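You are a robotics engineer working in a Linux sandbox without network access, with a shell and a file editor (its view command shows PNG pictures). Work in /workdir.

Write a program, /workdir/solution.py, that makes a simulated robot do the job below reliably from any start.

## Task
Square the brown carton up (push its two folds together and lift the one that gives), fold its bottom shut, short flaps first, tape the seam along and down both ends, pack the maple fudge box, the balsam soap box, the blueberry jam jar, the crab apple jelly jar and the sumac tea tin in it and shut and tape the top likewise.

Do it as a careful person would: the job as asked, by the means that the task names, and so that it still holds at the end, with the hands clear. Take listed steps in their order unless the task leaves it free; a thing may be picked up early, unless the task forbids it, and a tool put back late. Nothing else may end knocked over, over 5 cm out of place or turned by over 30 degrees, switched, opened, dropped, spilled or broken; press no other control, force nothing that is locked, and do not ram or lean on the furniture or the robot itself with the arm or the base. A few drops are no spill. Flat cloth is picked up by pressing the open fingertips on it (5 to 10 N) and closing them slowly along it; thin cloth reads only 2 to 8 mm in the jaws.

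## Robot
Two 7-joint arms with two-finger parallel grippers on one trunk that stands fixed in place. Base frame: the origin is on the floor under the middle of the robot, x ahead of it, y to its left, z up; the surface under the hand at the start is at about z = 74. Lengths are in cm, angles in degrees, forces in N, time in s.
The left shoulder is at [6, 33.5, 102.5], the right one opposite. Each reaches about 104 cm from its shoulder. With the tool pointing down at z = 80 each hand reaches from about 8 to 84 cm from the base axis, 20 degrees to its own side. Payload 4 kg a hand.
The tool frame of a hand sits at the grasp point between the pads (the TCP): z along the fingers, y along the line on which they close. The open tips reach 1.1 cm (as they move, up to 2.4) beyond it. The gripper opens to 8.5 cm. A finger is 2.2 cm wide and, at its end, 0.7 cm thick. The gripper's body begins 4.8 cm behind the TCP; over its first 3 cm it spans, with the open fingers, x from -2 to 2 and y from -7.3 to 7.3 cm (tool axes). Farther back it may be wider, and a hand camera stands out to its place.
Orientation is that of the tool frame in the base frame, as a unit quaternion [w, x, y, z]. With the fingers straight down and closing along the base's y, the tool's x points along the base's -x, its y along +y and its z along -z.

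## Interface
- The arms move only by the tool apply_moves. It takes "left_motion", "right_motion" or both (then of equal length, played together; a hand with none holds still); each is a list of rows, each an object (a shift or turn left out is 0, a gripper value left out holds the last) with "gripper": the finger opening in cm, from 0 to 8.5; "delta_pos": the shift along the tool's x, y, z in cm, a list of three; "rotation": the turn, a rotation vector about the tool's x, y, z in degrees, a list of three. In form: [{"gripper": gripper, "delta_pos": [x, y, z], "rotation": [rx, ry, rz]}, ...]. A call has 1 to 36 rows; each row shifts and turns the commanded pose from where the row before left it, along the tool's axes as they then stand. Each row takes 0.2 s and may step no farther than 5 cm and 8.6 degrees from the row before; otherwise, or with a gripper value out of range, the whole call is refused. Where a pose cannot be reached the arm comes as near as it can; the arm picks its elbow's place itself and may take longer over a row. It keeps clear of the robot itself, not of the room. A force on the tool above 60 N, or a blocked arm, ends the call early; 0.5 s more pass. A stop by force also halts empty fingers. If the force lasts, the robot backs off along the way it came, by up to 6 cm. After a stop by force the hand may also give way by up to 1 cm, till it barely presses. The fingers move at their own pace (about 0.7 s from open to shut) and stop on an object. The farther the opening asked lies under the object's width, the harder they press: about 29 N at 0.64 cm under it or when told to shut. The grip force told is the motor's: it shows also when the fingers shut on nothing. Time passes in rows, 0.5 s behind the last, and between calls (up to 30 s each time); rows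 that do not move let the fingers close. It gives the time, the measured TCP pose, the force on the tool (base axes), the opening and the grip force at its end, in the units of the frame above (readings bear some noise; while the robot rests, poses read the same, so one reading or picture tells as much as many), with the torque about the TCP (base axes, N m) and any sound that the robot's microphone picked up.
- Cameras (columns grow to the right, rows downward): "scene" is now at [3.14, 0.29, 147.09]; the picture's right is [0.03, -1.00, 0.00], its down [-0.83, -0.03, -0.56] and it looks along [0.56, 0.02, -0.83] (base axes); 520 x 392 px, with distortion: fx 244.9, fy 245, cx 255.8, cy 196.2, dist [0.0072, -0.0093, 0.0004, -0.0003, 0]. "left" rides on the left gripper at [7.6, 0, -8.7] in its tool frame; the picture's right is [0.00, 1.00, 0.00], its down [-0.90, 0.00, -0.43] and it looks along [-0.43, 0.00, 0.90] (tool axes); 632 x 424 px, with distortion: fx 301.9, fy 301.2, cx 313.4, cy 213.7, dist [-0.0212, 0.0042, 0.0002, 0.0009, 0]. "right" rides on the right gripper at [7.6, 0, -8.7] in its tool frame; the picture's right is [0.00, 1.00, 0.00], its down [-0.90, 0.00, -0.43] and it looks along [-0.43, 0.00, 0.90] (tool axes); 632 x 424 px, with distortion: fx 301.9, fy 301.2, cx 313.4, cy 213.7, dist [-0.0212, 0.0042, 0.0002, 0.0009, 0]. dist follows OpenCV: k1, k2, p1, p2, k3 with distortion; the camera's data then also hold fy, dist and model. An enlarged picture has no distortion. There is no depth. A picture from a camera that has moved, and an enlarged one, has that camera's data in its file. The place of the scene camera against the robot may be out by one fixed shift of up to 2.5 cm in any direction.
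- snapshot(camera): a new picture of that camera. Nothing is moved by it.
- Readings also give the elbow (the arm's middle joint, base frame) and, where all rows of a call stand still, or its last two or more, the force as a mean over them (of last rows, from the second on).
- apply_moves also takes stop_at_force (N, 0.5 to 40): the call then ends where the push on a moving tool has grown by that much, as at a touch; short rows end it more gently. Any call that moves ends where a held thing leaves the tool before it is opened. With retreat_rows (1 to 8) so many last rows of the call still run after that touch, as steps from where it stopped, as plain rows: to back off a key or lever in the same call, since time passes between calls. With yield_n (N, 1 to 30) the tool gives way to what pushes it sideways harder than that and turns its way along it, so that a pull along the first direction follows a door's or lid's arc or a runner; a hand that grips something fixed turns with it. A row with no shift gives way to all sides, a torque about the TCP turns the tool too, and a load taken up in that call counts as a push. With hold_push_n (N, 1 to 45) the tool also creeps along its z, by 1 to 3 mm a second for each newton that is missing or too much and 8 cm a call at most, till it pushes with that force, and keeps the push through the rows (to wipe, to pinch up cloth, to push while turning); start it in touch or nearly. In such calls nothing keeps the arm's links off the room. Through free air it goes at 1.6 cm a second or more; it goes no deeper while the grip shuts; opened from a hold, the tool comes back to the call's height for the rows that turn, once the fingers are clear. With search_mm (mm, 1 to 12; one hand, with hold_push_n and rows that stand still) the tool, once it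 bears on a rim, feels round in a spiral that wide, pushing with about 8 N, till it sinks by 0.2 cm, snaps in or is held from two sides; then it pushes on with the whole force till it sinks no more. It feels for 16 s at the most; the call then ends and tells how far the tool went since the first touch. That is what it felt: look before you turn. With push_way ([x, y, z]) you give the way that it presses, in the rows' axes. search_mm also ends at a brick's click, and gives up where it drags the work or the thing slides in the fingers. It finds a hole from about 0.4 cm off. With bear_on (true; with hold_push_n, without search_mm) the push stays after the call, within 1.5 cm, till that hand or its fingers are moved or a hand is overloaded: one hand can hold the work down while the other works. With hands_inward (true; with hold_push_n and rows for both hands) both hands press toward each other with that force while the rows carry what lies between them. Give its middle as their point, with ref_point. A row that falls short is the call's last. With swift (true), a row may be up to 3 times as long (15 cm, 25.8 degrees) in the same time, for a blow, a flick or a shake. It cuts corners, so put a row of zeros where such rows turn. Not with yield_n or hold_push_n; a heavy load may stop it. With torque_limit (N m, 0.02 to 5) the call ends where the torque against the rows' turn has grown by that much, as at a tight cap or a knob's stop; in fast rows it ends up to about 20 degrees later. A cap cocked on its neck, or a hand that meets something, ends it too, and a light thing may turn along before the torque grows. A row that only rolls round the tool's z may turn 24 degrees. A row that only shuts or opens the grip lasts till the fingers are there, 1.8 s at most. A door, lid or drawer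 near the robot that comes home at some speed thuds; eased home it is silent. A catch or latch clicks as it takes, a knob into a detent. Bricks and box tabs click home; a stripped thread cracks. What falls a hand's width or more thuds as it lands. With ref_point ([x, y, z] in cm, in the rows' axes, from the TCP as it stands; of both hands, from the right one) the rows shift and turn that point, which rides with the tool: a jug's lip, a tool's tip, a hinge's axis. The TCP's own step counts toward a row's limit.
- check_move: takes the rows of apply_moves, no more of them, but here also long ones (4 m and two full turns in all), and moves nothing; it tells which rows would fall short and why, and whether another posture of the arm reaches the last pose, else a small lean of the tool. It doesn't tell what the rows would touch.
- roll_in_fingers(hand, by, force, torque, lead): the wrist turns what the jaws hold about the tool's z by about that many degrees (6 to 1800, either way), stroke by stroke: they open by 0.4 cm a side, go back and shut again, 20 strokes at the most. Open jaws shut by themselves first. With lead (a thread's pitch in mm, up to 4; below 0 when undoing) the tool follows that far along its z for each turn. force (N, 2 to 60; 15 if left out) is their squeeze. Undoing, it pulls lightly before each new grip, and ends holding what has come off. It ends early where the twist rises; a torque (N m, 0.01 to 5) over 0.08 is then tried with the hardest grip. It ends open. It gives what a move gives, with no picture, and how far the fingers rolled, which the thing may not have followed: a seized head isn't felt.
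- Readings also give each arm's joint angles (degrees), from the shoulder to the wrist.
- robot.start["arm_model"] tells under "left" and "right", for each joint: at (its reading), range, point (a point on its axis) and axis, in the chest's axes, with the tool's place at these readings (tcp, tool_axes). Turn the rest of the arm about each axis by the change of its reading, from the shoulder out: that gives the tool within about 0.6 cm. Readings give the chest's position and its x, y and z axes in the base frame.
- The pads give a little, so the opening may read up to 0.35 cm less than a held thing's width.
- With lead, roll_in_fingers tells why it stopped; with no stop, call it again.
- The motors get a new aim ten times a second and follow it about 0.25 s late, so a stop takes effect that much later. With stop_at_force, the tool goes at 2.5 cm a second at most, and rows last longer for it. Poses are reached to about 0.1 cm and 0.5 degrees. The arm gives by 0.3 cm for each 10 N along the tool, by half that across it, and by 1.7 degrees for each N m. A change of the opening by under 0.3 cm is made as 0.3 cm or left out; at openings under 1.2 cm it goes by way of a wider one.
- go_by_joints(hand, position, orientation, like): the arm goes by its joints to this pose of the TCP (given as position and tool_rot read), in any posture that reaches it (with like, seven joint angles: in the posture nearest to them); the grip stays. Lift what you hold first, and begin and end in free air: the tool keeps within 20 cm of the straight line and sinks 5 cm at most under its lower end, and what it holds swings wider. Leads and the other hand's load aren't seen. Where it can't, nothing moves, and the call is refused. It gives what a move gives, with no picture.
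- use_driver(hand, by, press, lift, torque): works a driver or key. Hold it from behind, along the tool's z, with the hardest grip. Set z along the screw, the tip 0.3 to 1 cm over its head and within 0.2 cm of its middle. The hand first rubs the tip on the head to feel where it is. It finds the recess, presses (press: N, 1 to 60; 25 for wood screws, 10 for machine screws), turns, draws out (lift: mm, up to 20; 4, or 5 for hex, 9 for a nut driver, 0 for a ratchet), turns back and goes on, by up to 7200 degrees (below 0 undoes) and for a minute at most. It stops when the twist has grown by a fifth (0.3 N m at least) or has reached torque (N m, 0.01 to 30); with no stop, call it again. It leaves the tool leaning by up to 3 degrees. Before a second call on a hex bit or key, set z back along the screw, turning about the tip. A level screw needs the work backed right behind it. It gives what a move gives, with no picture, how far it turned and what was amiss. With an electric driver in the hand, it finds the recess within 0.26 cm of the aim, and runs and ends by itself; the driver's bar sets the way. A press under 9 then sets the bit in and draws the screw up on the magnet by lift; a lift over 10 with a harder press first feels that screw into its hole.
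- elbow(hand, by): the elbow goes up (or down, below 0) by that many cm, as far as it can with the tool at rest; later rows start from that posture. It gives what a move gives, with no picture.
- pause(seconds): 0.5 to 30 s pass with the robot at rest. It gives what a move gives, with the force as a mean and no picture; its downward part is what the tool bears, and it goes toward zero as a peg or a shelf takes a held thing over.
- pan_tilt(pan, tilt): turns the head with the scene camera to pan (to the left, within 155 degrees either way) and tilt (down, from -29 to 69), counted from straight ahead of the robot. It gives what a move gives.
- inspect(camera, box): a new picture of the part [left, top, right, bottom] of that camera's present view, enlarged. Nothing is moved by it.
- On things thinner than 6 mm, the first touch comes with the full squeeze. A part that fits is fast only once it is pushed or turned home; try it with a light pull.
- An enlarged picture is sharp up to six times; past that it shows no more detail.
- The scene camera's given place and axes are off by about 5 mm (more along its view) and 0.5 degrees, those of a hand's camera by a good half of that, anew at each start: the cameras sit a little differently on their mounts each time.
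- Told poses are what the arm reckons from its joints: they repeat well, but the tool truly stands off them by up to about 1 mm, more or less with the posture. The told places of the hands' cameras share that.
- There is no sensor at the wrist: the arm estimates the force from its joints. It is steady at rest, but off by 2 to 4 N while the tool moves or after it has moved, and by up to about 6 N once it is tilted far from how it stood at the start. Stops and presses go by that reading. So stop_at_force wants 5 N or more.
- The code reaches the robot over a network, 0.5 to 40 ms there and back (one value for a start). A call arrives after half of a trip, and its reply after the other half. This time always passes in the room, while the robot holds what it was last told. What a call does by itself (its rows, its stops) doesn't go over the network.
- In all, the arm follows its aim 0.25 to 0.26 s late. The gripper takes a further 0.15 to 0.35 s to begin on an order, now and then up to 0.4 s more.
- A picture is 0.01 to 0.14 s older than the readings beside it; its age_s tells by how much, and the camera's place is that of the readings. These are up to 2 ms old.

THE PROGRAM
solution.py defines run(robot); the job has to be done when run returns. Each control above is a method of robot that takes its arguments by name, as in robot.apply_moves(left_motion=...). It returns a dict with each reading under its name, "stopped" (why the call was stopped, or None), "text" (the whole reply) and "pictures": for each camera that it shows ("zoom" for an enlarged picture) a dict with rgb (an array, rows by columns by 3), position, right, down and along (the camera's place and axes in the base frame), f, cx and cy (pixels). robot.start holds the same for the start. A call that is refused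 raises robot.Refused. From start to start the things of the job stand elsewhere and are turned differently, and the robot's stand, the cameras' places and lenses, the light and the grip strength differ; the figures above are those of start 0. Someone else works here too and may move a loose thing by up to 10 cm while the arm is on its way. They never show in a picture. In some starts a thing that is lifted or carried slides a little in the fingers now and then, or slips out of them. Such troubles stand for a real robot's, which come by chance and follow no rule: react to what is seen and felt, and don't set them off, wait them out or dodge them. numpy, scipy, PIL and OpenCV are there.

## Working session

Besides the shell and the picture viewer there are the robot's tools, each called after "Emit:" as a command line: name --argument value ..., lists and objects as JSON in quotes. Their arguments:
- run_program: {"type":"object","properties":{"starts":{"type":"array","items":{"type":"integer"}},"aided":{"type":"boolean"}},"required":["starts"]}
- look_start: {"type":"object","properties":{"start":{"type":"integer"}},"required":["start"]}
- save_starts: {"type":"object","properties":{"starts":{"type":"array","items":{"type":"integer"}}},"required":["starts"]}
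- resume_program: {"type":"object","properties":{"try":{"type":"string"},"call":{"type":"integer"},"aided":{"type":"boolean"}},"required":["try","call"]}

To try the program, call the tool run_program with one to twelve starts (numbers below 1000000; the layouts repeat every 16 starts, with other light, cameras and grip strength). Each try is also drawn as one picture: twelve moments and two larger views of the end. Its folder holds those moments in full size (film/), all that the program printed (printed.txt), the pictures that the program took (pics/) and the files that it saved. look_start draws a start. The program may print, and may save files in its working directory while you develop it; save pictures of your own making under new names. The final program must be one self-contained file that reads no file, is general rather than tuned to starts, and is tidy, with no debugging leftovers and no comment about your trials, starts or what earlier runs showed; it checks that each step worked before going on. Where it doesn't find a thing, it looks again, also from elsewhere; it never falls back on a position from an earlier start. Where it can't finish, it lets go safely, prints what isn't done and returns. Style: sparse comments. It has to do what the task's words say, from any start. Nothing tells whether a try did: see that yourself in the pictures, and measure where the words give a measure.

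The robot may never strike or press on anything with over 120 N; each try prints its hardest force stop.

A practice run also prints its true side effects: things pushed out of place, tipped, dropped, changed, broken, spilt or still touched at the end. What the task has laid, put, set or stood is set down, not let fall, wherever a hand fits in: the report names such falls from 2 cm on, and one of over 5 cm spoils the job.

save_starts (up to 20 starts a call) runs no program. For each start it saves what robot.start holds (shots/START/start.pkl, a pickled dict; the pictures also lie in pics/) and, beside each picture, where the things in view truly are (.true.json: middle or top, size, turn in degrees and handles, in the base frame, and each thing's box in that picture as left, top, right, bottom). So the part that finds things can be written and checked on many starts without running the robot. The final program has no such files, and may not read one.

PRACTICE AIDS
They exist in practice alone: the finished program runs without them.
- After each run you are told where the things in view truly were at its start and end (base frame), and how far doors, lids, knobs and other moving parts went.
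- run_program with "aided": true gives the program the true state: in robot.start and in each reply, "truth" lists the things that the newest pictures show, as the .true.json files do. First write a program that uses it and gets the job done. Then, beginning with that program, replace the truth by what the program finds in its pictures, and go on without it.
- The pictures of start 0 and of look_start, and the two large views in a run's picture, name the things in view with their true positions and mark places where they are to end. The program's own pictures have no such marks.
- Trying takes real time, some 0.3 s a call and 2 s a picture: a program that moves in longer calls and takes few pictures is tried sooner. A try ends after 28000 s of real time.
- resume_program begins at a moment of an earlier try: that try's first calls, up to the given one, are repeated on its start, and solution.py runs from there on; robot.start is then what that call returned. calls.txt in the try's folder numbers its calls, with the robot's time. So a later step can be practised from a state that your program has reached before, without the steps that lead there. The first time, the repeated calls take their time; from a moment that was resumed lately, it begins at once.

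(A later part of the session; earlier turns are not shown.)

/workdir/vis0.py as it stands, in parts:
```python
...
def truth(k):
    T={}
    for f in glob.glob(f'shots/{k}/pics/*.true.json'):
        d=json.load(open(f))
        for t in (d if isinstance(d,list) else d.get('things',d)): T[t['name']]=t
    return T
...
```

```bash
cd /workdir && cat dbg.py h.py gun.py vis0.py mk.sh cam.py; ls runs
```

```text
def tru(b, tag='', cam='scene', box=None):
    r = b.robot.inspect(camera=cam, box=box) if box else b.robot.snapshot(camera=cam)
    T = {t['name'].replace('brown carton ', ''): t for t in r.get('truth', [])}
    c = T.get('brown carton', {})
    ab = lambda n: ''.join(w[0] for w in n.split())
    print(tag, 't=%.0f' % r.get('time_s', b.now['time_s']), c.get('centre'), c.get('yaw'), c.get('tilt'),
          ' '.join('%s=%.0f' % (ab(n), t['now']) for n, t in sorted(T.items()) if 'now' in t and 'lap' in n or n == 'left wall' or n == 'right wall' or n == 'back wall'),
          'FL', b.force('left'), 'FR', b.force('right'))
    return T


def st(b, tag=''):
    print(tag, 't=%.0f' % b.now['time_s'], *[(h[0], b.now[h + '_position'], b.now[h + '_force'], b.gap(h), np.round(b.joints(h)).astype(int).tolist()) for h in HANDS],
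          [v for k, v in b.now.items() if 'sound' in k or 'heard' in k] or '')
X, Y = A([1., 0, 0]), A([0, 1., 0])
def sind(a): return np.sin(np.radians(a))
def cosd(a): return np.cos(np.radians(a))
def touch(p, n, R, gap):
    """Pose with the fingertips resting on the surface at p."""
    return p + n * (1.1 * abs(R[:, 0] @ n) + (gap / 2 + 0.7) * abs(R[:, 1] @ n)) - R[:, 2] * tip_reach(gap), R
def up(P, h): return P[0] + UP * h, P[1]
def back(P, d): return P[0] - P[1][:, 2] * d, P[1]
def frame(yaw): return rot(UP, yaw) @ X, rot(UP, yaw) @ Y
Y = A([0, 1., 0]); X = A([1., 0, 0])
GRASP = A([4.6, 0, 0.0]); ROLLER = A([22.94, -3.38, 0])
Rg = tool(-UP, X)   # tool axes in the gun frame
HULL = A([ROLLER + [1.2 * np.cos(a), 1.2 * np.sin(a), -2.5] for a in np.linspace(0, 6.28, 24)] + [[12.29 + 5.35 * np.cos(a), 2.62 + 5.35 * np.sin(a), -2.5] for a in np.linspace(0, 6.28, 24)] + [[5, -2.4, -2.8], [5, 3.2, -2.8], [21.5, -3.6, -2.8], [22.5, -2, -2.8]])
def hand(g, G): return g + G @ GRASP, G @ Rg
def at(p, n, way, phi):
    G = np.column_stack([-n, -way, np.cross(n, way)]) @ rot(UP, -phi)
    return hand(p + n * 1.2 - G @ ROLLER, G)
def stand_up(g0, G0, yaw, slide, tilt=62):
    out = []
    for t in np.linspace(0, 1, 9)[1:]:
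        G = rot(UP, yaw * t) @ G0 @ rot([1, 0.5, 0], tilt * t)
        g = g0 + G0 @ ROLLER + slide * t - G @ ROLLER
        g[2] = 74 - (HULL @ G.T)[:, 2].min()
        out.append(hand(g, G))
    return out
import json,glob,pickle,numpy as np,cv2
A=np.array
def project(pic,P):
    d=A(P,float)-pic['position']; z=np.maximum(d@pic['along'],1e-3)
    x,y=d@pic['right']/z,d@pic['down']/z
    if 'dist' in pic:
        k1,k2,p1,p2,k3=pic['dist']; r=np.minimum(x*x+y*y,3); k=1+r*(k1+r*(k2+r*k3))
        x,y=x*k+2*p1*x*y+p2*(r+2*x*x),y*k+p1*(r+2*y*y)+2*p2*x*y
    return np.stack([pic['cx']+pic['f']*x,pic['cy']+pic.get('fy',pic['f'])*y],-1).astype(np.float32)
def truth(k):
    T={}
    for f in glob.glob(f'shots/{k}/pics/*.true.json'):
        d=json.load(open(f))
        for t in (d if isinstance(d,list) else d.get('things',d)): T[t['name']]=t
    return T
def start(k): return pickle.load(open(f'shots/{k}/start.pkl','rb'))
#!/bin/bash
cat lib.py dbg.py "$@" > solution.py; python3 -c "import ast;ast.parse(open('solution.py').read())"
import json,numpy as np
from PIL import Image
A=np.array
def load(f):
    d=json.load(open(f.replace('.png','.json')))
    d={k:(A(v) if isinstance(v,list) else v) for k,v in d.items()}
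    d['rgb']=A(Image.open(f).convert('RGB')); return d
def ray(p,u,v):
    x=(u-p['cx'])/p['f']; y=(v-p['cy'])/p.get('fy',p['f'])
    if 'dist' in p:
        import cv2
        x,y=cv2.undistortPoints(A([[[x,y]]],float),np.eye(3),p['dist']).ravel()
    d=p['along']+x*p['right']+y*p['down']; return d/np.linalg.norm(d)
def onz(p,u,v,z):
    d=ray(p,u,v); return p['position']+d*(z-p['position'][2])/d[2]
def tri(*obs):
    M=np.zeros((3,3));b=np.zeros(3)
    for p,u,v in obs:
        d=ray(p,u,v); P=np.eye(3)-np.outer(d,d); M+=P; b+=P@p['position']
    X=np.linalg.solve(M,b)
    return X.round(2),[round(float(np.linalg.norm(np.cross(ray(p,u,v),X-p['position']))),2) for p,u,v in obs]
002_start1
003_start1
004_start1
005_start7
006_start7
007_start7
008_start7
009_start7
010_start7
011_start7
012_start7
013_start7
014_start7
015_start7
016_start7
017_start1
018_start7
019_start7
020_start7
021_start7
022_start7
023_start7
024_start7
025_start7
026_start7
027_start7
028_start7
029_start7
030_start7
031_start7
032_start7
033_start7
034_start7
035_start7
036_start7
037_start7
038_start7
039_start7
040_start2
```

```bash
cd /workdir && for r in 018 020 021 022 024 025 026; do echo "=========== $r"; awk '/^def st\(b/{f=1} f' runs/${r}_start7/solution.py | tail -n +4; done
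```

```text
=========== 018
X, Y = A([1., 0, 0]), A([0, 1., 0])
def sind(a): return np.sin(np.radians(a))
def cosd(a): return np.cos(np.radians(a))

def run(robot):
    b = Bot(robot)
    arms = {h: Arm(robot.start, h) for h in HANDS}
    T = {t['name']: t for t in robot.start['truth']}
    c = A(T['brown carton']['centre']); c[2] = 74
    g = 5.0
    tr = tip_reach(g)
    def edge(p, out, beta):
        R = tool(-UP * cosd(beta) - out * sind(beta), out)
        return p - R[:, 2] * tr + R[:, 0] * 1.1, R
    pl = c + Y * 12.0 + UP * 0.42
    pr = c - Y * 29.0 + UP * 0.97
    for h, (p, R) in (('right', edge(pr - Y, -Y, 20)), ('left', edge(pl + Y * 0.5, Y, 9))):
        cost, q = arms[h].posture([(p + UP * 15, R), (p, R)])
        b.swing(h, (p + UP * 15, R), q)
    b.move(left=edge(pl + Y * .5 + UP * 2, Y, 9), right=edge(pr - Y + UP * 2, -Y, 20), grip={'left': g, 'right': g})
    b.move(left=edge(pl + Y * .5, Y, 9), right=edge(pr - Y, -Y, 20), step=1)
    b.move(left=edge(pl - Y * .3, Y, 9), right=edge(pr + Y * .3, -Y, 20), step=0.4)
    b.move(left=edge(pl - Y * .3, Y, 9), right=edge(pr + Y * .3 + UP * 1.5, -Y, 20), step=0.4)
    for k in range(1, 8):
        ok = b.move(left=edge(pl - Y * (.3 + .3 * k), Y, 9), right=edge(pr + Y * (.3 + .3 * k) + UP * 1.5, -Y, 20), step=0.4)
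        T = tru(b, k)
        if T['left wall']['now'] > 5 or not ok: break
    def shift(a): return -Y * 13 * (1 - cosd(a))
    def arc(a):
        return c + shift(a) + Y * -12 + 17 * (-Y * cosd(a) + UP * sind(a)) + UP * 0.38 + Y * 0.2 * cosd(a)
    def foot(a):
        be = np.interp(a, [50, 90], [9, 20])
        return edge(pl + shift(a) + UP * (2.2 * sind(be) - 0.3) + Y * np.interp(a, [50, 90], [0, 0.25]), Y, be)
    for a0, a1 in ((8, 20), (20, 50), (50, 90)):
        S = np.linspace(a0, a1, 6)[1:]
        b.move(right=[edge(arc(a), -Y, 20) for a in S], left=[foot(a) for a in S], step=1)
        tru(b, a1)
    c = c + shift(90)
    p, R = b.aim['right']
    b.move(right=(p - UP * 0.5, R), step=0.3, rest=2)
    b.move(right=b.aim['right'], rest=4, hold_push_n=14, bear_on=True)
    tru(b, 'press')
    p, R = b.aim['left']
    b.move(left=[(p + Y * 2, R), (p + Y * 4 + UP * 10, R)], step=1.5)
    T = tru(b, 'left away')
    hinge = c - X * 4.7 + Y * 12 + UP * 6
    def pose(a, r=6.3):
        d = -X * cosd(a) - Y * sind(a); n = Y * cosd(a) - X * sind(a)
        w = np.interp(a, [0, 120], [15, 60])
        h = X * sind(w) - Y * cosd(w)
        R = tool(h * cosd(22) - UP * sind(22), np.cross(h, UP))
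        return hinge + d * r + n * (0.33 + 1.1 * abs(R[:, 0] @ n) + 0.7 * abs(R[:, 1] @ n)) - R[:, 2] * 2.38, R
    path = [pose(a) for a in range(-20, 130, 20)]
    path.insert(0, (path[0][0] + UP * 8 + Y * 2, path[0][1]))
    cost, q = arms['left'].posture(path, b.joints('left'))
    print(cost, q, b.joints('left'))
    b.grip(left=0)
    b.swing('left', path[0], q)
    b.move(left=path[1])
    for top in (30, 60, 90, 110, 130):
        b.move(left=[pose(a) for a in range(0, top + 1, 10)], step=2, rest=3)
        tru(b, top)
        b.move(left=[pose(a) for a in range(top, -21, -10)], step=2)
        tru(b, 'released')
    p, R = b.aim['right']
    b.move(right=(p + UP * 3 - Y * 2, R), step=0.5, rest=5)
    tru(b, 'free')
    robot.pause(seconds=20)
    tru(b, 'later')
=========== 020
X, Y = A([1., 0, 0]), A([0, 1., 0])
def sind(a): return np.sin(np.radians(a))
def cosd(a): return np.cos(np.radians(a))

def run(robot):
    b = Bot(robot)
    arms = {h: Arm(robot.start, h) for h in HANDS}
    c = A([42.1, -23.1, 74])
    def top(v, out, h, gap):
        R = tool(-UP * cosd(20) - out * sind(20), out)
        return c + Y * v + UP * (17.67 + h) - R[:, 2] * tip_reach(gap) - R[:, 0] * 1.1 * np.sign(-R[2, 0]), R
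    p, R = b.aim['left']
    b.move(left=[(p + UP * 10, R), top(11, Y, 2, 5), top(11, Y, 0.3, 5)])
    b.move(left=b.aim['left'], rest=5, hold_push_n=10, bear_on=True)
    tru(b, 'left on top')
    p, R = b.aim['right']
    b.move(right=[(p - R[:, 2] * 3, R), top(0, -Y, 2, 7), top(0, -Y, .3, 7)], grip={'right': 7})
    b.move(right=b.aim['right'], rest=6, hold_push_n=16, bear_on=True)
    tru(b, 'right on top')
    b.move(left=[top(11, Y, 3, 5), top(18, Y, 3, 5)], grip={'left': 0})
    tru(b, 'left off')
    hinge = c - X * 4.7 + Y * 12 + UP * 5.2
    def pose(a, r=6.3):
        d = -X * cosd(a) - Y * sind(a); n = Y * cosd(a) - X * sind(a)
        w = np.interp(a, [0, 120], [25, 60]); pitch = np.interp(a, [0, 30, 90], [50, 45, 26])
        h = X * sind(w) - Y * cosd(w)
        R = tool(h * cosd(pitch) - UP * sind(pitch), np.cross(h, UP))
        return hinge + d * r + n * (0.33 + 1.1 * abs(R[:, 0] @ n) + 0.7 * abs(R[:, 1] @ n)) - R[:, 2] * 2.38, R
    path = [pose(a) for a in range(-10, 131, 20)]
    path.insert(0, (path[0][0] + UP * 8 + Y * 2, path[0][1]))
    cost, q = arms['left'].posture(path, b.joints('left'))
    print(cost, q, b.joints('left'))
    b.swing('left', path[0], q)
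    tru(b, 'swung')
    b.move(left=path[1])
    for top in (30, 60, 90, 110, 130):
        b.move(left=[pose(a) for a in range(0, top + 1, 10)], step=2, rest=3)
        tru(b, top)
        b.move(left=[pose(a) for a in range(top, -11, -10)], step=2)
        tru(b, 'released')
    p, R = b.aim['right']
    b.move(right=(p + UP * 3 - Y * 2, R), step=0.5, rest=5)
    tru(b, 'free')
    robot.pause(seconds=20)
    tru(b, 'later')
=========== 021
X, Y = A([1., 0, 0]), A([0, 1., 0])
def sind(a): return np.sin(np.radians(a))
def cosd(a): return np.cos(np.radians(a))

def run(robot):
    b = Bot(robot)
    arms = {h: Arm(robot.start, h) for h in HANDS}
    c = A([42.1, -23.1, 74])
    hinge = c - X * 4.7 + Y * 12 + UP * 5.2
    def pose(a, r=6.3):
        d = -X * cosd(a) - Y * sind(a); n = Y * cosd(a) - X * sind(a)
        w = np.interp(a, [0, 120], [25, 60]); pitch = np.interp(a, [0, 30, 90], [48, 45, 26])
        h = X * sind(w) - Y * cosd(w)
        R = tool(h * cosd(pitch) - UP * sind(pitch), np.cross(h, UP))
        return hinge + d * r + n * (0.33 + 1.1 * abs(R[:, 0] @ n) + 0.7 * abs(R[:, 1] @ n)) - R[:, 2] * 2.38, R
    path = [pose(a) for a in range(-10, 131, 20)]
    path.insert(0, (path[0][0] + UP * 4 + Y * 4, path[0][1]))
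    path.insert(0, (path[0][0] + UP * 18 + X * 6, path[0][1]))
    cost, q = arms['left'].posture(path, b.joints('left'))
    print(cost, q, b.joints('left'))
    b.move(left=(A([42, 5, 103.]), b.aim['left'][1]))
    b.swing('left', path[0], q)
    tru(b, 'swung')
    b.move(left=path[1:3], step=2)
    for top in (30, 60, 90, 110, 130):
        b.move(left=[pose(a) for a in range(0, top + 1, 10)], step=2, rest=3)
        tru(b, top)
        b.move(left=[pose(a) for a in range(top, -11, -10)], step=2)
        tru(b, 'released')
    p, R = b.aim['right']
    b.move(right=(p + UP * 3 - Y * 2, R), step=0.5, rest=5)
    tru(b, 'free')
    robot.pause(seconds=20)
    tru(b, 'later')
=========== 022
X, Y = A([1., 0, 0]), A([0, 1., 0])
def sind(a): return np.sin(np.radians(a))
def cosd(a): return np.cos(np.radians(a))

def run(robot):
    b = Bot(robot)
    arms = {h: Arm(robot.start, h) for h in HANDS}
    c = A([42.2, -23.4, 82.83])
    g = 6.0
    def clamp(h, c, C, d):
        s = 1 if h == 'left' else -1
        return c + C @ A([0, s * (12.33 + tip_reach(g) + d), 3.2]), C @ tool(-Y * s, UP)
    c1 = A([44, -20, 87.5])
    def cpose(t):
        C = rot(Y, 90 * t)
        p = c + (c1 - c) * t
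        p[2] = 74 + 13.5 * sind(90 * t) + 8.83 * cosd(90 * t) + 1.5
        return p, C
    I = np.eye(3)
    for h in HANDS:
        p, R = clamp(h, c, I, 3)
        path = [(p + UP * 20, R), (p, R)] + [clamp(h, *cpose(t), 0) for t in (0, .25, .5, .75, 1)]
        cost, q = arms[h].posture(path, b.joints(h))
        print(h, cost, q, b.joints(h))
        a, Ra = b.aim[h]
        b.move(**{h: [(a + Y * (3 if h == 'left' else 0) + UP * 3, Ra), (A([44, a[1] + (4 if h == 'left' else -10), 106]), Ra)]}, grip={h: g})
        b.swing(h, path[0], q)
    tru(b, 'swung')
    b.move(**{h: clamp(h, c, I, 3) for h in HANDS}, step=3)
    b.move(**{h: clamp(h, c, I, -0.5) for h in HANDS}, step=0.6, rest=2)
    tru(b, 'clamped'); st(b)
    b.move(**{h: [clamp(h, *cpose(t), -0.5) for t in np.linspace(0, 0.5, 5)] for h in HANDS}, step=2, turn=5)
    tru(b, 'half')
    b.move(**{h: [clamp(h, *cpose(t), -0.5) for t in np.linspace(0.5, 1, 5)] for h in HANDS}, step=2, turn=5)
    tru(b, 'up')
    b.move(**{h: clamp(h, c1, rot(Y, 90), -0.5) for h in HANDS}, step=0.5, rest=2)
    tru(b, 'down')
    b.move(**{h: clamp(h, c1, rot(Y, 90), 3) for h in HANDS}, step=0.6)
    T = tru(b, 'free'); st(b)
    for n, t in T.items(): print(n, t.get('centre'), t.get('pivot'), t.get('axis'), t.get('now'))
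=========== 024
X, Y = A([1., 0, 0]), A([0, 1., 0])
def sind(a): return np.sin(np.radians(a))
def cosd(a): return np.cos(np.radians(a))
def touch(p, n, R, gap):
    """Pose with the fingertips resting on the surface at p."""
    return p + n * (1.1 * abs(R[:, 0] @ n) + (gap / 2 + 0.7) * abs(R[:, 1] @ n)) - R[:, 2] * tip_reach(gap), R

def run(robot):
    b = Bot(robot)
    arms = {h: Arm(robot.start, h) for h in HANDS}
    c = A([44, -20, 92.7])
    def frame(yaw): return rot(UP, yaw) @ X, rot(UP, yaw) @ Y
    def pinch(c, yaw, up=0):
        s, l = frame(yaw)
        return c + l * 8.67 + UP * (4.6 + up), tool(-UP, s)
    c0 = A([44, -19.6, 92.7])
    s, l = frame(15)
    def short(e, a, r=6.8):
        d, n = UP * cosd(a) - e * s * sind(a), e * s * cosd(a) + UP * sind(a)
        return touch(c + s * 12 * e - UP * 0.4 - l * 2.5 + d * r + n * 0.33, n, tool(-UP, -s), 0)
    def long(e, a, r=6.0, gap=5):
        d, n = UP * cosd(a) - e * l * sind(a), e * l * cosd(a) + UP * sind(a)
        return touch(c + l * 8.5 * e + d * r + n * 0.33, n, tool(-UP * cosd(35) - e * l * sind(35), e * l), gap)
    def hold(h): return touch(c - l * 4.5 + UP * h, UP, tool(-UP, -l), 8.5)
    def up(P, h): return P[0] + UP * h, P[1]
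    b.move(left=(b.aim['left'][0] + Y * 3, b.aim['left'][1]), right=(b.aim['right'][0] - Y * 3, b.aim['right'][1]))
    b.move(left=(A([42, 18, 100.]), b.aim['left'][1]), right=(A([42, -50, 100.]), b.aim['right'][1]))
    pl = [(A([38, 18, 104.]), pinch(c0, 90)[1]), pinch(c0, 90, 7), pinch(c0, 90), pinch(c, 50), pinch(c, 15), pinch(c, 15, 8), up(long(1, -10), 6), long(1, 0), long(1, 90)]
    pr = [(A([42, -55, 104.]), short(1, 0)[1]), up(short(1, -10), 5), short(1, 0), short(1, 130), up(short(-1, 0), 6), short(-1, 0), short(-1, 130), hold(12), hold(0), hold(12), up(long(-1, -10), 6), long(-1, 0), long(-1, 90)]
    cost, q = arms['right'].posture(pr, b.joints('right')); print(cost, q)
    b.swing('right', pr[0], q)
    cost, q = arms['left'].posture(pl, b.joints('left')); print(cost, q)
    b.swing('left', pl[0], q)
    b.move(left=pl[1], grip={'left': 5})
    b.move(left=pinch(c0, 90), step=2)
    b.grip(left=0)
    tru(b, 'pinched'); st(b)
    b.move(left=[pinch(c0 + (c - c0) * t, 90 - 75 * t) for t in np.linspace(0, 1, 8)[1:]], step=2, turn=5)
    tru(b, 'turned')
    b.grip(right=0)
    for e in (1, -1):
        b.move(right=[up(short(e, -10), 5), short(e, -10)])
        b.move(right=[short(e, a) for a in range(0, 136, 15)], step=2, rest=2)
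        tru(b, e)
        b.move(right=(b.aim['right'][0] * [1, 1, 0] + UP * (c[2] + 12.5), b.aim['right'][1]))
        tru(b, 'released')
    b.move(right=hold(12), grip={'right': 8.5})
    b.move(right=hold(-0.3), step=2, rest=2)
    tru(b, 'hold')
    b.grip(left=5)
    b.move(left=[pinch(c, 15, 8), up(long(1, -15), 6), long(1, -10)], step=3)
    b.move(left=[long(1, a) for a in range(0, 91, 10)], step=1.5, rest=2)
    tru(b, 'long 1')
    b.move(right=[hold(12), up(long(-1, -15), 6)], grip={'right': 8.5})
    b.move(right=long(-1, -10), grip={'right': 5}, step=3)
    tru(b, 'right out')
    b.move(right=[long(-1, a) for a in range(0, 91, 10)], step=1.5, rest=2)
    T = tru(b, 'long 2'); st(b)
    for n, t in T.items(): print(n, t.get('centre'), t.get('pivot'), t.get('axis'), t.get('now'))
=========== 025
X, Y = A([1., 0, 0]), A([0, 1., 0])
def sind(a): return np.sin(np.radians(a))
def cosd(a): return np.cos(np.radians(a))
def touch(p, n, R, gap):
    """Pose with the fingertips resting on the surface at p."""
    return p + n * (1.1 * abs(R[:, 0] @ n) + (gap / 2 + 0.7) * abs(R[:, 1] @ n)) - R[:, 2] * tip_reach(gap), R
def up(P, h): return P[0] + UP * h, P[1]
def back(P, d): return P[0] - P[1][:, 2] * d, P[1]
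def frame(yaw): return rot(UP, yaw) @ X, rot(UP, yaw) @ Y

def run(robot):
    b = Bot(robot)
    arms = {h: Arm(robot.start, h) for h in HANDS}
    c = A([44, -20, 92.7])
    s, l = frame(90)
    def short(e, a, r=6.8):
        d, n = UP * cosd(a) - e * s * sind(a), e * s * cosd(a) + UP * sind(a)
        return touch(c + s * 12 * e - UP * 0.4 + l * 2 + d * r + n * 0.33, n, tool(-UP, -s), 0)
    def side(e, a, r=6.5):
        d, n = UP * cosd(a) - e * l * sind(a), e * l * cosd(a) + UP * sind(a)
        return c + l * 8.5 * e + s * 10.6 + d * r + n * 0.17, tool(-s, d)
    def hold(h): return touch(c + l * 4.5 + UP * h, UP, tool(-UP, l), 8.5)
    b.move(left=(b.aim['left'][0] + Y * 3, b.aim['left'][1]), right=(b.aim['right'][0] - Y * 3, b.aim['right'][1]), grip={'left': 5})
    b.move(left=back(side(-1, 0), 8), right=(A([42, -50, 100.]), b.aim['right'][1]))
    pr = [(A([42, -55, 104.]), short(1, 0)[1]), up(short(-1, -10), 5), short(-1, 0), short(-1, 130), hold(12), hold(0), hold(12)]
    cost, q = arms['right'].posture(pr, b.joints('right')); print(cost, q)
    b.swing('right', pr[0], q)
    b.move(left=side(-1, 0), grip={'right': 0}, step=2)
    b.grip(left=0)
    tru(b, 'pinched'); st(b)
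    for e in (-1,):
        b.move(right=[up(short(e, -10), 5), short(e, -10)])
        b.move(right=[short(e, a) for a in range(0, 136, 15)], step=2, rest=2)
        tru(b, e)
        b.move(right=(b.aim['right'][0] * [1, 1, 0] + UP * (c[2] + 12.5), b.aim['right'][1]))
        tru(b, 'released')
    b.move(right=hold(12), grip={'right': 8.5})
    b.move(right=hold(-0.3), step=2, rest=2)
    tru(b, 'hold')
    b.move(left=[side(-1, a) for a in range(0, 76, 15)], turn=5, rest=2)
    tru(b, 'rolled'); st(b)
    b.move(right=[hold(12), (A([42, -50, 104.]), hold(0)[1])], grip={'right': 8.5})
    tru(b, 'right out')
    b.move(left=[side(-1, a) for a in range(75, 34, -10)], turn=5)
    b.grip(left=3)
    b.move(left=back(side(-1, 35), 8), grip={'left': 3}, step=2)
    tru(b, 'left out')
    b.move(left=back(side(1, 0), 8), grip={'left': 5})
    b.move(left=side(1, 0), step=2)
    b.grip(left=0)
    b.move(left=[side(1, a) for a in range(0, 76, 15)], turn=5, rest=2)
    tru(b, 'rolled'); st(b)
    b.move(left=[side(1, a) for a in range(75, 34, -10)], turn=5)
    b.grip(left=3)
    b.move(left=back(side(1, 35), 8), grip={'left': 3}, step=2)
    T = tru(b, 'left out')
    for n, t in T.items(): print(n, t.get('centre'), t.get('pivot'), t.get('axis'), t.get('now'))
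=========== 026
X, Y = A([1., 0, 0]), A([0, 1., 0])
def sind(a): return np.sin(np.radians(a))
def cosd(a): return np.cos(np.radians(a))
def touch(p, n, R, gap):
    """Pose with the fingertips resting on the surface at p."""
    return p + n * (1.1 * abs(R[:, 0] @ n) + (gap / 2 + 0.7) * abs(R[:, 1] @ n)) - R[:, 2] * tip_reach(gap), R
def up(P, h): return P[0] + UP * h, P[1]
def back(P, d): return P[0] - P[1][:, 2] * d, P[1]
def frame(yaw): return rot(UP, yaw) @ X, rot(UP, yaw) @ Y
def run(robot):
    b = Bot(robot)
    arms = {h: Arm(robot.start, h) for h in HANDS}
    c0 = A([44.1, -19.9, 92.7]); c = A([45, -20, 92.7])
    E = {'left': 1, 'right': -1}
    def lean(e, l, t=30): return tool(-UP * cosd(t) - e * l * sind(t), e * l)
    def clamp(h, c, yaw, d):
        s, l = frame(yaw); e = E[h]
        return touch(c + e * l * (8.83 + d) - UP * 2.5, e * l, lean(e, l, 22), 6)
    s, l = frame(15)
    def long(h, a, r=6.0):
        e = E[h]
        d, n = UP * cosd(a) - e * l * sind(a), e * l * cosd(a) + UP * sind(a)
        return touch(c + l * 8.5 * e + s * 2 + d * r + n * 0.33, n, lean(e, l), 6)
    def straddle(x, hh): return touch(c + s * x + UP * (0.33 + hh), UP, tool(-UP * cosd(30) + s * sind(30), -s), 7)
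    b.move(left=(A([40, 15, 102.]), b.aim['left'][1]), grip={'left': 6, 'right': 6})
    for h, park in (('left', A([36, 14, 104.])), ('right', A([52, -48, 104.]))):
        path = [(park, clamp(h, c0, 90, 3)[1]), up(clamp(h, c0, 90, 3), 12)] + [clamp(h, c, y, 0) for y in (90, 65, 40, 15)] + [long(h, 30), long(h, 90)]
        if h == 'left': path += [up(long(h, 90), 9), straddle(-8.5, 9), straddle(-8.5, 0)]
        cost, q = arms[h].posture(path, b.joints(h)); print(h, cost, q)
        b.swing(h, path[0], q)
    b.move(**{h: [up(clamp(h, c0, 90, 3), 12), clamp(h, c0, 90, 3)] for h in HANDS}, step=3)
    b.move(**{h: clamp(h, c0, 90, -0.4) for h in HANDS}, step=0.6, rest=2)
    tru(b, 'clamped')
    b.move(**{h: [clamp(h, c0 + (c - c0) * t, 90 - 75 * t, -0.4) for t in np.linspace(0, 1, 12)[1:]] for h in HANDS}, turn=4)
    tru(b, 'turned')
    for _ in range(2):
        if b.move(**{h: clamp(h, c, 15, 2) for h in HANDS}, step=0.6): break
    b.move(**{h: [up(clamp(h, c, 15, 2), 8), long(h, 20)] for h in HANDS}, step=2, grip={'left': 6, 'right': 6})
    b.move(**{h: [long(h, a) for a in range(30, 93, 10)] for h in HANDS}, step=1, rest=2)
    tru(b, 'shut')
    b.move(right=b.aim['right'], rest=4, hold_push_n=10, bear_on=True)
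    for _ in range(2):
        if b.move(left=[up(long('left', 90), 9)], step=2): break
    b.move(left=straddle(-8.5, 9), grip={'left': 7})
    b.move(left=straddle(-8.5, 0), step=1.5)
    b.move(left=b.aim['left'], rest=6, hold_push_n=20, bear_on=True)
    tru(b, 'straddle')
    for _ in range(2):
        if b.move(right=up(long('right', 90), 6), step=2): break
    b.move(right=(A([45, -50, 102.]), b.aim['right'][1]), grip={'right': 4})
    T = tru(b, 'right off'); st(b)
    for n, t in T.items(): print(n, t.get('centre'), t.get('pivot'), t.get('axis'), t.get('now'))
```

```bash
cd /workdir && for r in 027 028 032 035 038; do echo "=========== $r"; awk '/^def run/{f=1} f' runs/${r}_start7/solution.py; done; cat runs/038_start7/printed.txt | cut -c1-220 | head -60
```

```text
=========== 027
def run(robot):
    b = Bot(robot)
    arms = {h: Arm(robot.start, h) for h in HANDS}
    c = A([45.35, -19.9, 92.87]); s, l = frame(15)
    G0 = rot(UP, 5); g0 = A([43.8 - 8.7, -52.8 - 2.43, 76.8])
    p, R = hand(g0, G0)
    path = [(p + UP * 20, R), (p, R)] + stand_up(g0, G0, -30, A([-3, -6, 0]))
    path.append((path[-1][0] + UP * 8, path[-1][1]))
    P0 = c + s * 12.33 - UP * 6
    pre = at(P0 + s * 3 - l * 18, s, UP, -75)
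    path += [between(path[-1], pre, t) for t in (.25, .5, .75, 1)] + [at(P0 + s * 3, s, UP, -65), at(P0, s, UP, -65)]
    rest = [at(P0 + UP * 6, s, UP, -70), at(c + s * 12.3, UP, -s, -10), at(c, UP, -s, -20), at(c - s * 12.3, UP, -s, -45), at(c - s * 12.3, -s, -UP, 25), at(c - s * 12.3 - UP * 6, -s, -UP, 10), at(c - s * 12.3 - UP * 6, -s, -UP, 55)]
    cost, q = arms['right'].posture(path + rest)
    print(cost, q)
    if q is None:
        cost, q = arms['right'].posture(path)
        print(cost, q)
    b.swing('right', path[0], q)
    b.move(right=path[1], step=3, rest=2)
    b.grip(right=0)
    def gun(tag):
        T = {t['name']: t for t in robot.snapshot(camera='right')['truth']}
        g = T.get('red tape gun'); p, R = b.pose('right')
        print(tag, b.force('right'), b.now['right_torque'], b.gap('right'), g and [(R.T @ (A(v) - p)).round(1) for v in (g['centre'], g['handles'][0])])
    gun('gripped')
    b.move(right=path[2:10], step=2, rest=3)
    gun('stood')
    b.move(right=path[10:16], step=3, rest=3)
    gun('turned'); st(b)
    robot.pan_tilt(pan=-25, tilt=52)
    tru(b, 'ready')
=========== 028
def run(robot):
    b = Bot(robot)
    arms = {h: Arm(robot.start, h) for h in HANDS}
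    c = A([45.3, -19.85, 92.87]); s, l = frame(15)
    b.move(right=up(b.aim['right'], 10), step=3)
    P0 = c + s * 12.33 - UP * 6
    pre = at(c - l * 20 + s * 3, UP, -s, 0)
    b.move(right=pre, step=3)
    path = [pre, at(c - l * 12 + s * 8 + UP * 2, UP, -s, 0), at(c + s * 15.5 + UP * 2, UP, -s, 0), at(P0 + s * 2, s, UP, -85)]
    rest = [at(P0, s, UP, -70), at(P0 + UP * 6, s, UP, -70), at(c + s * 12.3, UP, -s, -10), at(c, UP, -s, -20), at(c - s * 12.3, UP, -s, -45), at(c - s * 12.3, -s, -UP, 25), at(c - s * 12.3 - UP * 6, -s, -UP, 10), at(c - s * 12.3 - UP * 6, -s, -UP, 55)]
    cost, q = arms['right'].posture(path + rest, b.joints('right'))
    print(cost, q, b.joints('right'))
    b.swing('right', pre, q)
    b.move(right=path[1:], step=3)
    b.move(right=at(P0 + s * 1, s, UP, -70))
    st(b)
    robot.pan_tilt(pan=-25, tilt=52)
    tru(b, 'ready')
    b.move(right=at(P0 - s * 0.4, s, UP, -70), step=0.3, rest=3)
    st(b, 'pressed'); print(b.now['text'])
    b.move(right=at(P0 - s * 0.4 + UP * 3, s, UP, -70), step=0.5)
    st(b, 'up3'); print(b.now['text'])
    b.move(right=at(P0 - s * 0.4 + UP * 6, s, UP, -70), step=0.5)
    st(b, 'up6')
    e = c + s * 12.33
    b.move(right=[at(e - (s * cosd(a) + UP * sind(a)) * 0.4, s * cosd(a) + UP * sind(a), UP * cosd(a) - s * sind(a), -70 + a * 0.7) for a in range(15, 91, 15)], turn=4)
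    st(b, 'corner')
    b.move(right=at(c + s * 5 - UP * 0.4, UP, -s, -10), step=0.7)
    st(b, 'top'); print(b.now['text'])
    T = tru(b, 'top', box=[200, 100, 360, 240])
    print(list(T))
=========== 032
def run(robot):
    b = Bot(robot)
    c = A([45.3, -19.85, 92.87]); s, l = frame(15)
    P0 = c + s * 12.33 - UP * 6
    b.aim['right'] = at(P0 + s * 1, s, UP, -70)
    def rep(tag): print(tag, np.round([b.force('right') @ s, b.force('right')[2], A(b.now['right_torque']) @ l], 2), b.gap('right'), b.now.get('heard'), np.round(b.pose('right')[0] - b.aim['right'][0], 2), np.round(np.degrees(rotvec(b.aim['right'][1].T @ b.pose('right')[1])), 1))
    rep('free')
    for d in (0.3, 0, -0.3, -0.6, -0.9, -1.2):
        b.move(right=at(P0 + s * d, s, UP, -70), step=0.3, rest=2); rep('d%.1f' % d)
    for h in (1, 2, 3, 4, 5, 6):
        b.move(right=at(P0 - s * 1.2 + UP * h, s, UP, -70), step=0.5); rep('h%d' % h)
    tru(b, 'top', box=[200, 100, 360, 240])
=========== 035
def run(robot):
    b = Bot(robot)
    c = A([45.3, -19.85, 92.87]); s, l = frame(15)
    def rep(tag): print(tag, np.round([b.force('right') @ s, b.force('right')[2], A(b.now['right_torque']) @ l], 2), b.gap('right'), b.now.get('heard'))
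    b.aim['right'] = at(c - s * 6 - UP * 0.6, UP, -s, -45)
    e = c - s * 12.33
    b.move(right=at(e - UP * 0.5, UP, -s, -55), step=1); rep('-12')
    b.move(right=at(e - UP * 0.4 - s * 1.0, UP, -s, -56), step=0.5); rep('-13')
    b.move(right=at(e + UP * 0.6 - s * 1.5, -s, -UP, 35), step=0.5); rep('c')
    b.move(right=at(e - UP * 1.5 - s * 1.0, -s, -UP, 35), step=0.5); rep('c2')
    for d in (-0.5, 0, 0.4, 0.8, 1.2):
        b.move(right=at(e - UP * 1.5 + s * d, -s, -UP, 35), step=0.5); rep('c3 %.1f' % d)
    for d in (2, 3, 4, 5, 6):
        b.move(right=at(e - UP * d + s * 1.2, -s, -UP, 35), step=0.5); rep('down%d' % d)
    for phi in (37, 41, 45, 49, 53):
        b.move(right=at(e - UP * 6 + s * (1.2 - (phi - 34) / 20), -s, -UP, phi), turn=2); rep('phi%d' % phi)
        if 'snap' in b.now.get('heard', ''): break
    b.move(right=at(e - UP * 6 - s * 2, -s, -UP, 50), step=1); st(b)
    b.move(right=[at(e + UP * 4 - s * 2, -s, -UP, 53), at(c - l * 18 + UP * 2 - s * 4, UP, -s, -20)], step=3); st(b)
    L = b.pose('left')
    for i in range(2):
        b.move(left=up(L, 4), step=1)
    b.move(left=back(up(L, 4), 10))
    tru(b, 'scene', box=[210, 160, 310, 260])
    p = c + s * 19 + l * 20 + UP * 6
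    z = unit(c + s * 12 - UP * 6 - p)
    b.move(left=(p, tool(z, s + UP * 0.3))); st(b)
    tru(b, 'left', cam='left')
=========== 038
def run(robot):
    b = Bot(robot)
    c = A([45.3, -19.85, 92.87]); s, l = frame(15)
    def tq(): return A(b.now['right_torque']) @ l
    def rep(tag): print(tag, np.round([b.force('right') @ s, b.force('right')[2], tq()], 2), b.gap('right'), b.now.get('heard'))
    b.aim['right'] = at(c - s * 6 - UP * 0.6, UP, -s, -45)
    e = c - s * 12.33
    b.move(right=[at(e - UP * 0.5, UP, -s, -52), at(e - UP * 0.4 - s * 1.0, UP, -s, -55), at(e + UP * 0.6 - s * 1.6, -s, -UP, 35), at(e - UP * 1.5 - s * 1.5, -s, -UP, 35)], step=0.8); rep('c2')
    t0 = tq()
    for d in np.arange(-1.2, 1.6, 0.3):
        b.move(right=at(e - UP * 1.5 + s * d, -s, -UP, 35)); rep('c3 %.1f' % d)
        if tq() - t0 > 0.4: break
    d += 0.2
    b.move(right=at(e - UP * 4.8 + s * d, -s, -UP, 35), step=0.5); rep('down')
    d -= 1.0
    b.move(right=at(e - UP * 4.8 + s * d, -s, -UP, 35), step=0.5); rep('off')
    b.move(right=at(e - UP * 7.6 + s * d, -s, -UP, 35), step=0.5); rep('down')
    for phi in range(38, 66, 3):
        b.move(right=at(e - UP * 7.6 + s * d, -s, -UP, phi)); rep('phi%d' % phi)
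        if 'snap' in b.now.get('heard', ''): break
    b.move(right=at(e - UP * 6 - s * 3, -s, -UP, 50), step=1); st(b)
    b.move(right=[at(e + UP * 4 - s * 2, -s, -UP, 53), at(c - l * 18 + UP * 2 - s * 4, UP, -s, -20)], step=3); st(b)
    tru(b, 'scene', box=[210, 160, 310, 260])
c2 [ 4.5  -1.2   0.04] 2.2 rip, rip
c3 -1.2 [ 3.35 -2.4   0.03] 2.2 None
c3 -0.9 [ 2.86 -1.9   0.01] 2.2 None
c3 -0.6 [ 1.36 -1.4   0.16] 2.2 None
c3 -0.3 [-0.52 -1.8   0.34] 2.2 None
c3 0.0 [-2.08 -1.9   0.59] 2.23 rip
down [ 0.72 -2.8   0.62] 2.23 rip
off [10.87 -3.4   0.28] 2.23 None
down [8.78 3.3  0.87] 2.56 None
phi38 [ 3.5  -4.    0.01] 2.56 None
phi41 [ 3.52 -4.1   0.12] 2.56 None
phi44 [ 5.3  -3.1   0.05] 2.56 None
phi47 [ 4.68 -4.9   0.2 ] 2.27 None
phi50 [-0.27 -3.5   0.26] 2.3 None
phi53 [-5.93  0.9   0.43] 2.3 None
phi56 [-7.42  5.    0.3 ] 2.3 None
phi59 [-8.73  5.6   0.48] 2.3 None
phi62 [-10.47   8.5    0.63] 2.3 None
phi65 [-13.59  11.7    0.59] 2.3 None
 t=326 ('l', [43.8, -12.27, 95.05], [4.5, 2.0, 21.7], 5.29, [7, 35, -47, 107, -163, -11, -161]) ('r', [20.58, -26.25, 103.03], [6.7, 0.6, -2.7], 2.23, [-90, 75, -74, 129, -10, 71, -26]) 
 t=329 ('l', [43.79, -12.27, 95.05], [4.3, 1.9, 21.9], 5.29, [7, 35, -47, 107, -163, -11, -161]) ('r', [43.02, -38.94, 114.73], [1.6, 0.8, -3.8], 2.23, [-68, 68, -72, 73, -25, 105, -59]) ['snap']
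scene t=329 [43.8, -11.6, 87.6] -164.0 90 bbf=90 bw=90 fbf=90 ftf=-1 lbf=90 lw=90 rbf=90 rw=90 FL [ 4.3  1.9 21.9] FR [ 1.6  0.8 -3.8]
```

View /workdir/start0/pics/000_scene.png

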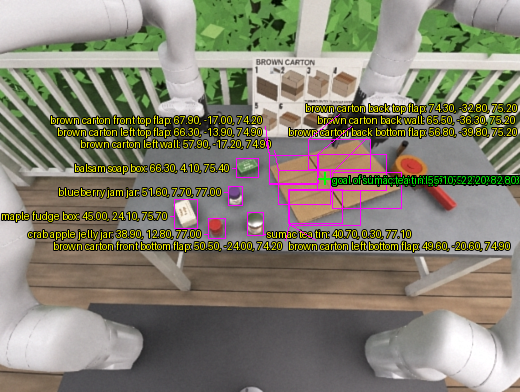

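```bash
cd /workdir && ls shots | head -30; ls shots/0 shots/0/pics; python3 -c "
import vis0,json
for k in range(16):
    T=vis0.truth(k)
    print(k, {n[:12]:(t.get('centre') or t.get('top'),t.get('yaw')) for n,t in T.items() if not n.startswith('brown carton ')})
T=vis0.truth(0)
for n,t in T.items(): print(n,t)
"
```

```text
0
1
10
11
12
13
14
15
2
3
4
5
6
7
8
9
shots/0:
pics
start.pkl

shots/0/pics:
000_left.json
000_left.png
000_left.true.json
000_right.json
000_right.png
000_right.true.json
000_scene.json
000_scene.png
000_scene.true.json
0 {'brown carton': ([59.2, -20.5, 74.2], -68.0), 'maple fudge ': ([45.0, 24.1, 75.7], 29.0), 'balsam soap ': ([66.3, 4.1, 75.4], 119.0), 'blueberry ja': ([51.6, 7.7, 77.0], -66.0), 'crab apple j': ([38.9, 12.8, 77.0], 104.0), 'sumac tea ti': ([40.7, 0.3, 77.1], -105.0)}
1 {'brown carton': ([37.0, -24.5, 74.2], -90.0), 'maple fudge ': ([46.1, -1.5, 75.7], -1.0), 'balsam soap ': ([27.5, 14.9, 75.4], 148.0), 'blueberry ja': ([20.6, -5.4, 77.0], -84.0), 'crab apple j': ([31.6, -7.5, 77.0], 72.0), 'sumac tea ti': ([53.8, -10.6, 77.1], -91.0), 'red tape gun': ([38.8, -67.8, 76.9], 5.0), 'carton leafl': ([77.9, -33.0, 87.3], -90.0)}
2 {'brown carton': ([52.0, -4.5, 74.2], -90.0), 'maple fudge ': ([53.7, 31.5, 75.7], -145.0), 'balsam soap ': ([61.5, 12.7, 75.4], 171.0), 'blueberry ja': ([43.8, 32.8, 77.0], -3.0), 'crab apple j': ([42.2, 18.6, 77.0], 61.0), 'sumac tea ti': ([72.5, 20.4, 77.1], 93.0), 'red tape gun': ([53.8, -47.8, 76.9], 5.0)}
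3 {'brown carton': ([42.2, -8.8, 74.2], -82.0), 'maple fudge ': ([35.2, 29.4, 75.7], -59.0), 'balsam soap ': ([60.0, 11.5, 75.4], -168.0), 'blueberry ja': ([24.1, 19.0, 77.0], -79.0), 'crab apple j': ([47.2, 17.9, 77.0], 51.0), 'sumac tea ti': ([34.3, 16.7, 77.1], -160.0), 'carton leafl': ([80.1, -13.8, 87.3], -94.0)}
4 {'brown carton': ([38.1, -19.8, 74.2], -96.0), 'maple fudge ': ([46.0, 13.7, 75.7], -22.0), 'balsam soap ': ([57.5, 1.7, 75.4], -158.0), 'blueberry ja': ([35.3, 0.0, 77.0], 162.0), 'crab apple j': ([34.8, 19.5, 77.0], -158.0), 'sumac tea ti': ([43.9, -0.2, 77.1], -43.0), 'red tape gun': ([47.8, -60.0, 76.9], 13.0), 'carton leafl': ([83.3, -23.7, 87.3], -98.0)}
5 {'brown carton': ([41.7, -10.0, 74.2], -83.0), 'maple fudge ': ([57.3, 29.1, 75.7], 145.0), 'balsam soap ': ([64.9, -1.4, 75.4], -159.0), 'blueberry ja': ([41.0, 12.5, 77.0], 54.0), 'crab apple j': ([36.1, 25.8, 77.0], -113.0), 'sumac tea ti': ([57.5, 17.0, 77.1], -21.0)}
6 {'brown carton': ([52.0, -3.5, 74.2], -109.0), 'maple fudge ': ([45.2, 27.0, 75.7], 107.0), 'balsam soap ': ([57.8, 15.6, 75.4], 133.0), 'blueberry ja': ([47.3, 15.2, 77.0], 153.0), 'crab apple j': ([37.6, 32.0, 77.0], -179.0), 'sumac tea ti': ([58.0, 25.9, 77.1], 27.0)}
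7 {'brown carton': ([42.0, -9.5, 74.2], -90.0), 'maple fudge ': ([49.1, 7.8, 75.7], -24.0), 'balsam soap ': ([48.7, 28.8, 75.4], -76.0), 'blueberry ja': ([61.5, 16.0, 77.0], -51.0), 'crab apple j': ([28.8, 28.1, 77.0], 13.0), 'sumac tea ti': ([28.4, 7.9, 77.1], -94.0), 'carton leafl': ([82.9, -18.0, 87.3], -90.0)}
8 {'brown carton': ([34.2, -12.2, 74.2], -80.0), 'maple fudge ': ([51.1, 15.9, 75.7], -129.0), 'balsam soap ': ([60.6, 2.6, 75.4], -82.0), 'blueberry ja': ([34.1, 8.7, 77.0], -43.0), 'crab apple j': ([24.6, 14.5, 77.0], 13.0), 'sumac tea ti': ([52.1, -1.5, 77.1], 65.0), 'carton leafl': ([77.3, -35.6, 87.3], -96.0)}
9 {'brown carton': ([45.2, -6.0, 74.2], -97.0), 'maple fudge ': ([39.0, 21.6, 75.7], -175.0), 'balsam soap ': ([46.8, 12.6, 75.4], -97.0), 'blueberry ja': ([25.6, 8.4, 77.0], 78.0), 'crab apple j': ([28.0, 23.1, 77.0], -141.0), 'sumac tea ti': ([58.6, 10.9, 77.1], -121.0), 'carton leafl': ([71.6, -18.0, 87.3], -106.0)}
10 {'brown carton': ([52.0, -19.5, 74.2], -90.0), 'maple fudge ': ([45.8, 15.6, 75.7], 119.0), 'balsam soap ': ([62.2, 8.2, 75.4], -139.0), 'blueberry ja': ([40.0, -1.2, 77.0], -109.0), 'crab apple j': ([72.4, 4.5, 77.0], 136.0), 'sumac tea ti': ([52.9, -4.4, 77.1], -91.0)}
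11 {'brown carton': ([45.2, -2.0, 74.2], -93.0), 'maple fudge ': ([44.0, 25.1, 75.7], -27.0), 'balsam soap ': ([29.6, 29.2, 75.4], -100.0), 'blueberry ja': ([51.3, 36.3, 77.0], 178.0), 'crab apple j': ([38.2, 16.5, 77.0], -103.0), 'sumac tea ti': ([64.6, 20.3, 77.1], 143.0), 'carton leafl': ([77.6, -14.3, 87.3], -85.0)}
12 {'brown carton': ([35.4, -4.3, 74.2], -92.0), 'maple fudge ': ([41.0, 22.5, 75.7], 74.0), 'balsam soap ': ([54.6, 30.5, 75.4], 51.0), 'blueberry ja': ([39.1, 32.7, 77.0], -48.0), 'crab apple j': ([49.3, 11.5, 77.0], 147.0), 'sumac tea ti': ([31.1, 20.7, 77.1], 37.0), 'carton leafl': ([72.2, -3.9, 87.3], -96.0)}
13 {'brown carton': ([39.1, -18.4, 74.2], -90.0), 'maple fudge ': ([44.9, 15.1, 75.7], 25.0), 'balsam soap ': ([46.8, 1.2, 75.4], 0.0), 'blueberry ja': ([30.6, 13.8, 77.0], -13.0), 'crab apple j': ([33.2, 23.3, 77.0], 47.0), 'sumac tea ti': ([37.5, 4.4, 77.1], 153.0), 'carton leafl': ([78.6, -10.7, 87.3], -87.0)}
14 {'brown carton': ([42.3, -2.1, 74.2], -94.0), 'maple fudge ': ([54.7, 30.8, 75.7], 92.0), 'balsam soap ': ([52.6, 20.2, 75.4], -37.0), 'blueberry ja': ([20.7, 7.7, 77.0], -47.0), 'crab apple j': ([27.8, 32.1, 77.0], -4.0), 'sumac tea ti': ([43.9, 32.8, 77.1], -143.0), 'carton leafl': ([72.2, -25.8, 87.3], -105.0)}
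15 {'brown carton': ([47.8, -1.2, 74.2], -71.0), 'maple fudge ': ([52.3, 31.6, 75.7], 12.0), 'balsam soap ': ([40.6, 25.9, 75.4], -176.0), 'blueberry ja': ([52.8, 18.3, 77.0], -142.0), 'crab apple j': ([35.6, 35.7, 77.0], 20.0), 'sumac tea ti': ([67.1, 14.2, 77.1], -160.0)}
brown carton {'name': 'brown carton', 'centre': [59.2, -20.5, 74.2], 'size': [24.0, 10.1, 0.4], 'yaw': -68.0, 'tilt': 0, 'foot_top_z': [74.0, 74.3], 'box': [77, 118, 136, 197]}
maple fudge box {'name': 'maple fudge box', 'centre': [45.0, 24.1, 75.7], 'size': [8.5, 5.0, 3.5], 'yaw': 29.0, 'tilt': 0, 'foot_top_z': [74.0, 77.5], 'box': [357, 9, 443, 121]}
brown carton inside {'name': 'brown carton inside', 'top': [55.1, -22.2, 82.8], 'size': [22.8, 15.8], 'yaw': -68.0}
balsam soap box {'name': 'balsam soap box', 'centre': [66.3, 4.1, 75.4], 'size': [7.5, 4.8, 2.8], 'yaw': 119.0, 'tilt': 0, 'foot_top_z': [74.0, 76.8], 'box': [192, 216, 264, 277]}
blueberry jam jar {'name': 'blueberry jam jar', 'centre': [51.6, 7.7, 77.0], 'size': [4.8, 4.8, 6.0], 'yaw': -66.0, 'tilt': 0, 'foot_top_z': [74.0, 80.0], 'box': [216, 111, 268, 163]}
crab apple jelly jar {'name': 'crab apple jelly jar', 'centre': [38.9, 12.8, 77.0], 'size': [4.8, 4.8, 6.0], 'yaw': 104.0, 'tilt': 0, 'foot_top_z': [74.0, 80.0], 'box': [258, -3, 312, 29]}
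sumac tea tin {'name': 'sumac tea tin', 'centre': [40.7, 0.3, 77.1], 'size': [5.1, 5.1, 6.2], 'yaw': -105.0, 'tilt': 0, 'foot_top_z': [74.0, 80.2], 'box': [100, -2, 190, 51]}
brown carton left bottom flap {'name': 'brown carton left bottom flap', 'centre': [49.6, -20.6, 74.9], 'handles': [[47.4, -24.4, 75.0]], 'moves': 'turns', 'axis': [0.37, -0.93, 0.03], 'pivot': [53.6, -19.0, 74.9], 'now': 0.0, 'shut_open': [90.0, 0.0], 'box': [-9, 44, 80, 167]}
brown carton front bottom flap {'name': 'brown carton front bottom flap', 'centre': [50.5, -24.0, 74.2], 'handles': [[45.8, -21.7, 74.2]], 'moves': 'turns', 'axis': [-0.37, 0.93, 0.0], 'pivot': [54.5, -22.4, 74.2], 'now': 0.0, 'shut_open': [90.0, 0.0], 'box': [-8, 41, 79, 121]}
brown carton left wall {'name': 'brown carton left wall', 'centre': [57.9, -17.2, 74.9], 'moves': 'turns', 'axis': [-0.93, -0.37, 0.0], 'pivot': [61.1, -25.1, 75.0], 'now': 2.0, 'shut_open': [90.0, 0.0], 'box': [-9, 122, 132, 240]}
brown carton back bottom flap {'name': 'brown carton back bottom flap', 'centre': [56.8, -39.8, 75.2], 'handles': [[55.1, -44.7, 75.2]], 'moves': 'turns', 'axis': [0.37, -0.93, 0.0], 'pivot': [60.8, -38.2, 75.2], 'now': 0.0, 'shut_open': [90.0, 0.0]}
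brown carton back wall {'name': 'brown carton back wall', 'centre': [65.5, -36.3, 75.2], 'moves': 'turns', 'axis': [-0.93, -0.37, 0.0], 'pivot': [70.0, -47.4, 75.0], 'now': 178.0, 'shut_open': [90.0, 0.0], 'box': [-9, 205, 29, 257]}
brown carton left top flap {'name': 'brown carton left top flap', 'centre': [66.3, -13.9, 74.9], 'handles': [[69.5, -12.6, 74.9]], 'moves': 'turns', 'axis': [-0.37, 0.93, -0.03], 'pivot': [62.2, -15.5, 74.9], 'now': 0.0, 'shut_open': [90.0, 0.0], 'box': [26, 195, 168, 287]}
brown carton front top flap {'name': 'brown carton front top flap', 'centre': [67.9, -17.0, 74.2], 'handles': [[71.2, -15.7, 74.2]], 'moves': 'turns', 'axis': [0.37, -0.93, 0.0], 'pivot': [63.9, -18.6, 74.2], 'now': 0.0, 'shut_open': [90.0, 0.0], 'box': [28, 197, 171, 288]}
brown carton back top flap {'name': 'brown carton back top flap', 'centre': [74.3, -32.8, 75.2], 'handles': [[77.5, -31.5, 75.2]], 'moves': 'turns', 'axis': [-0.37, 0.93, 0.0], 'pivot': [70.2, -34.4, 75.2], 'now': 0.0, 'shut_open': [90.0, 0.0], 'box': [-9, 243, 70, 320]}
```

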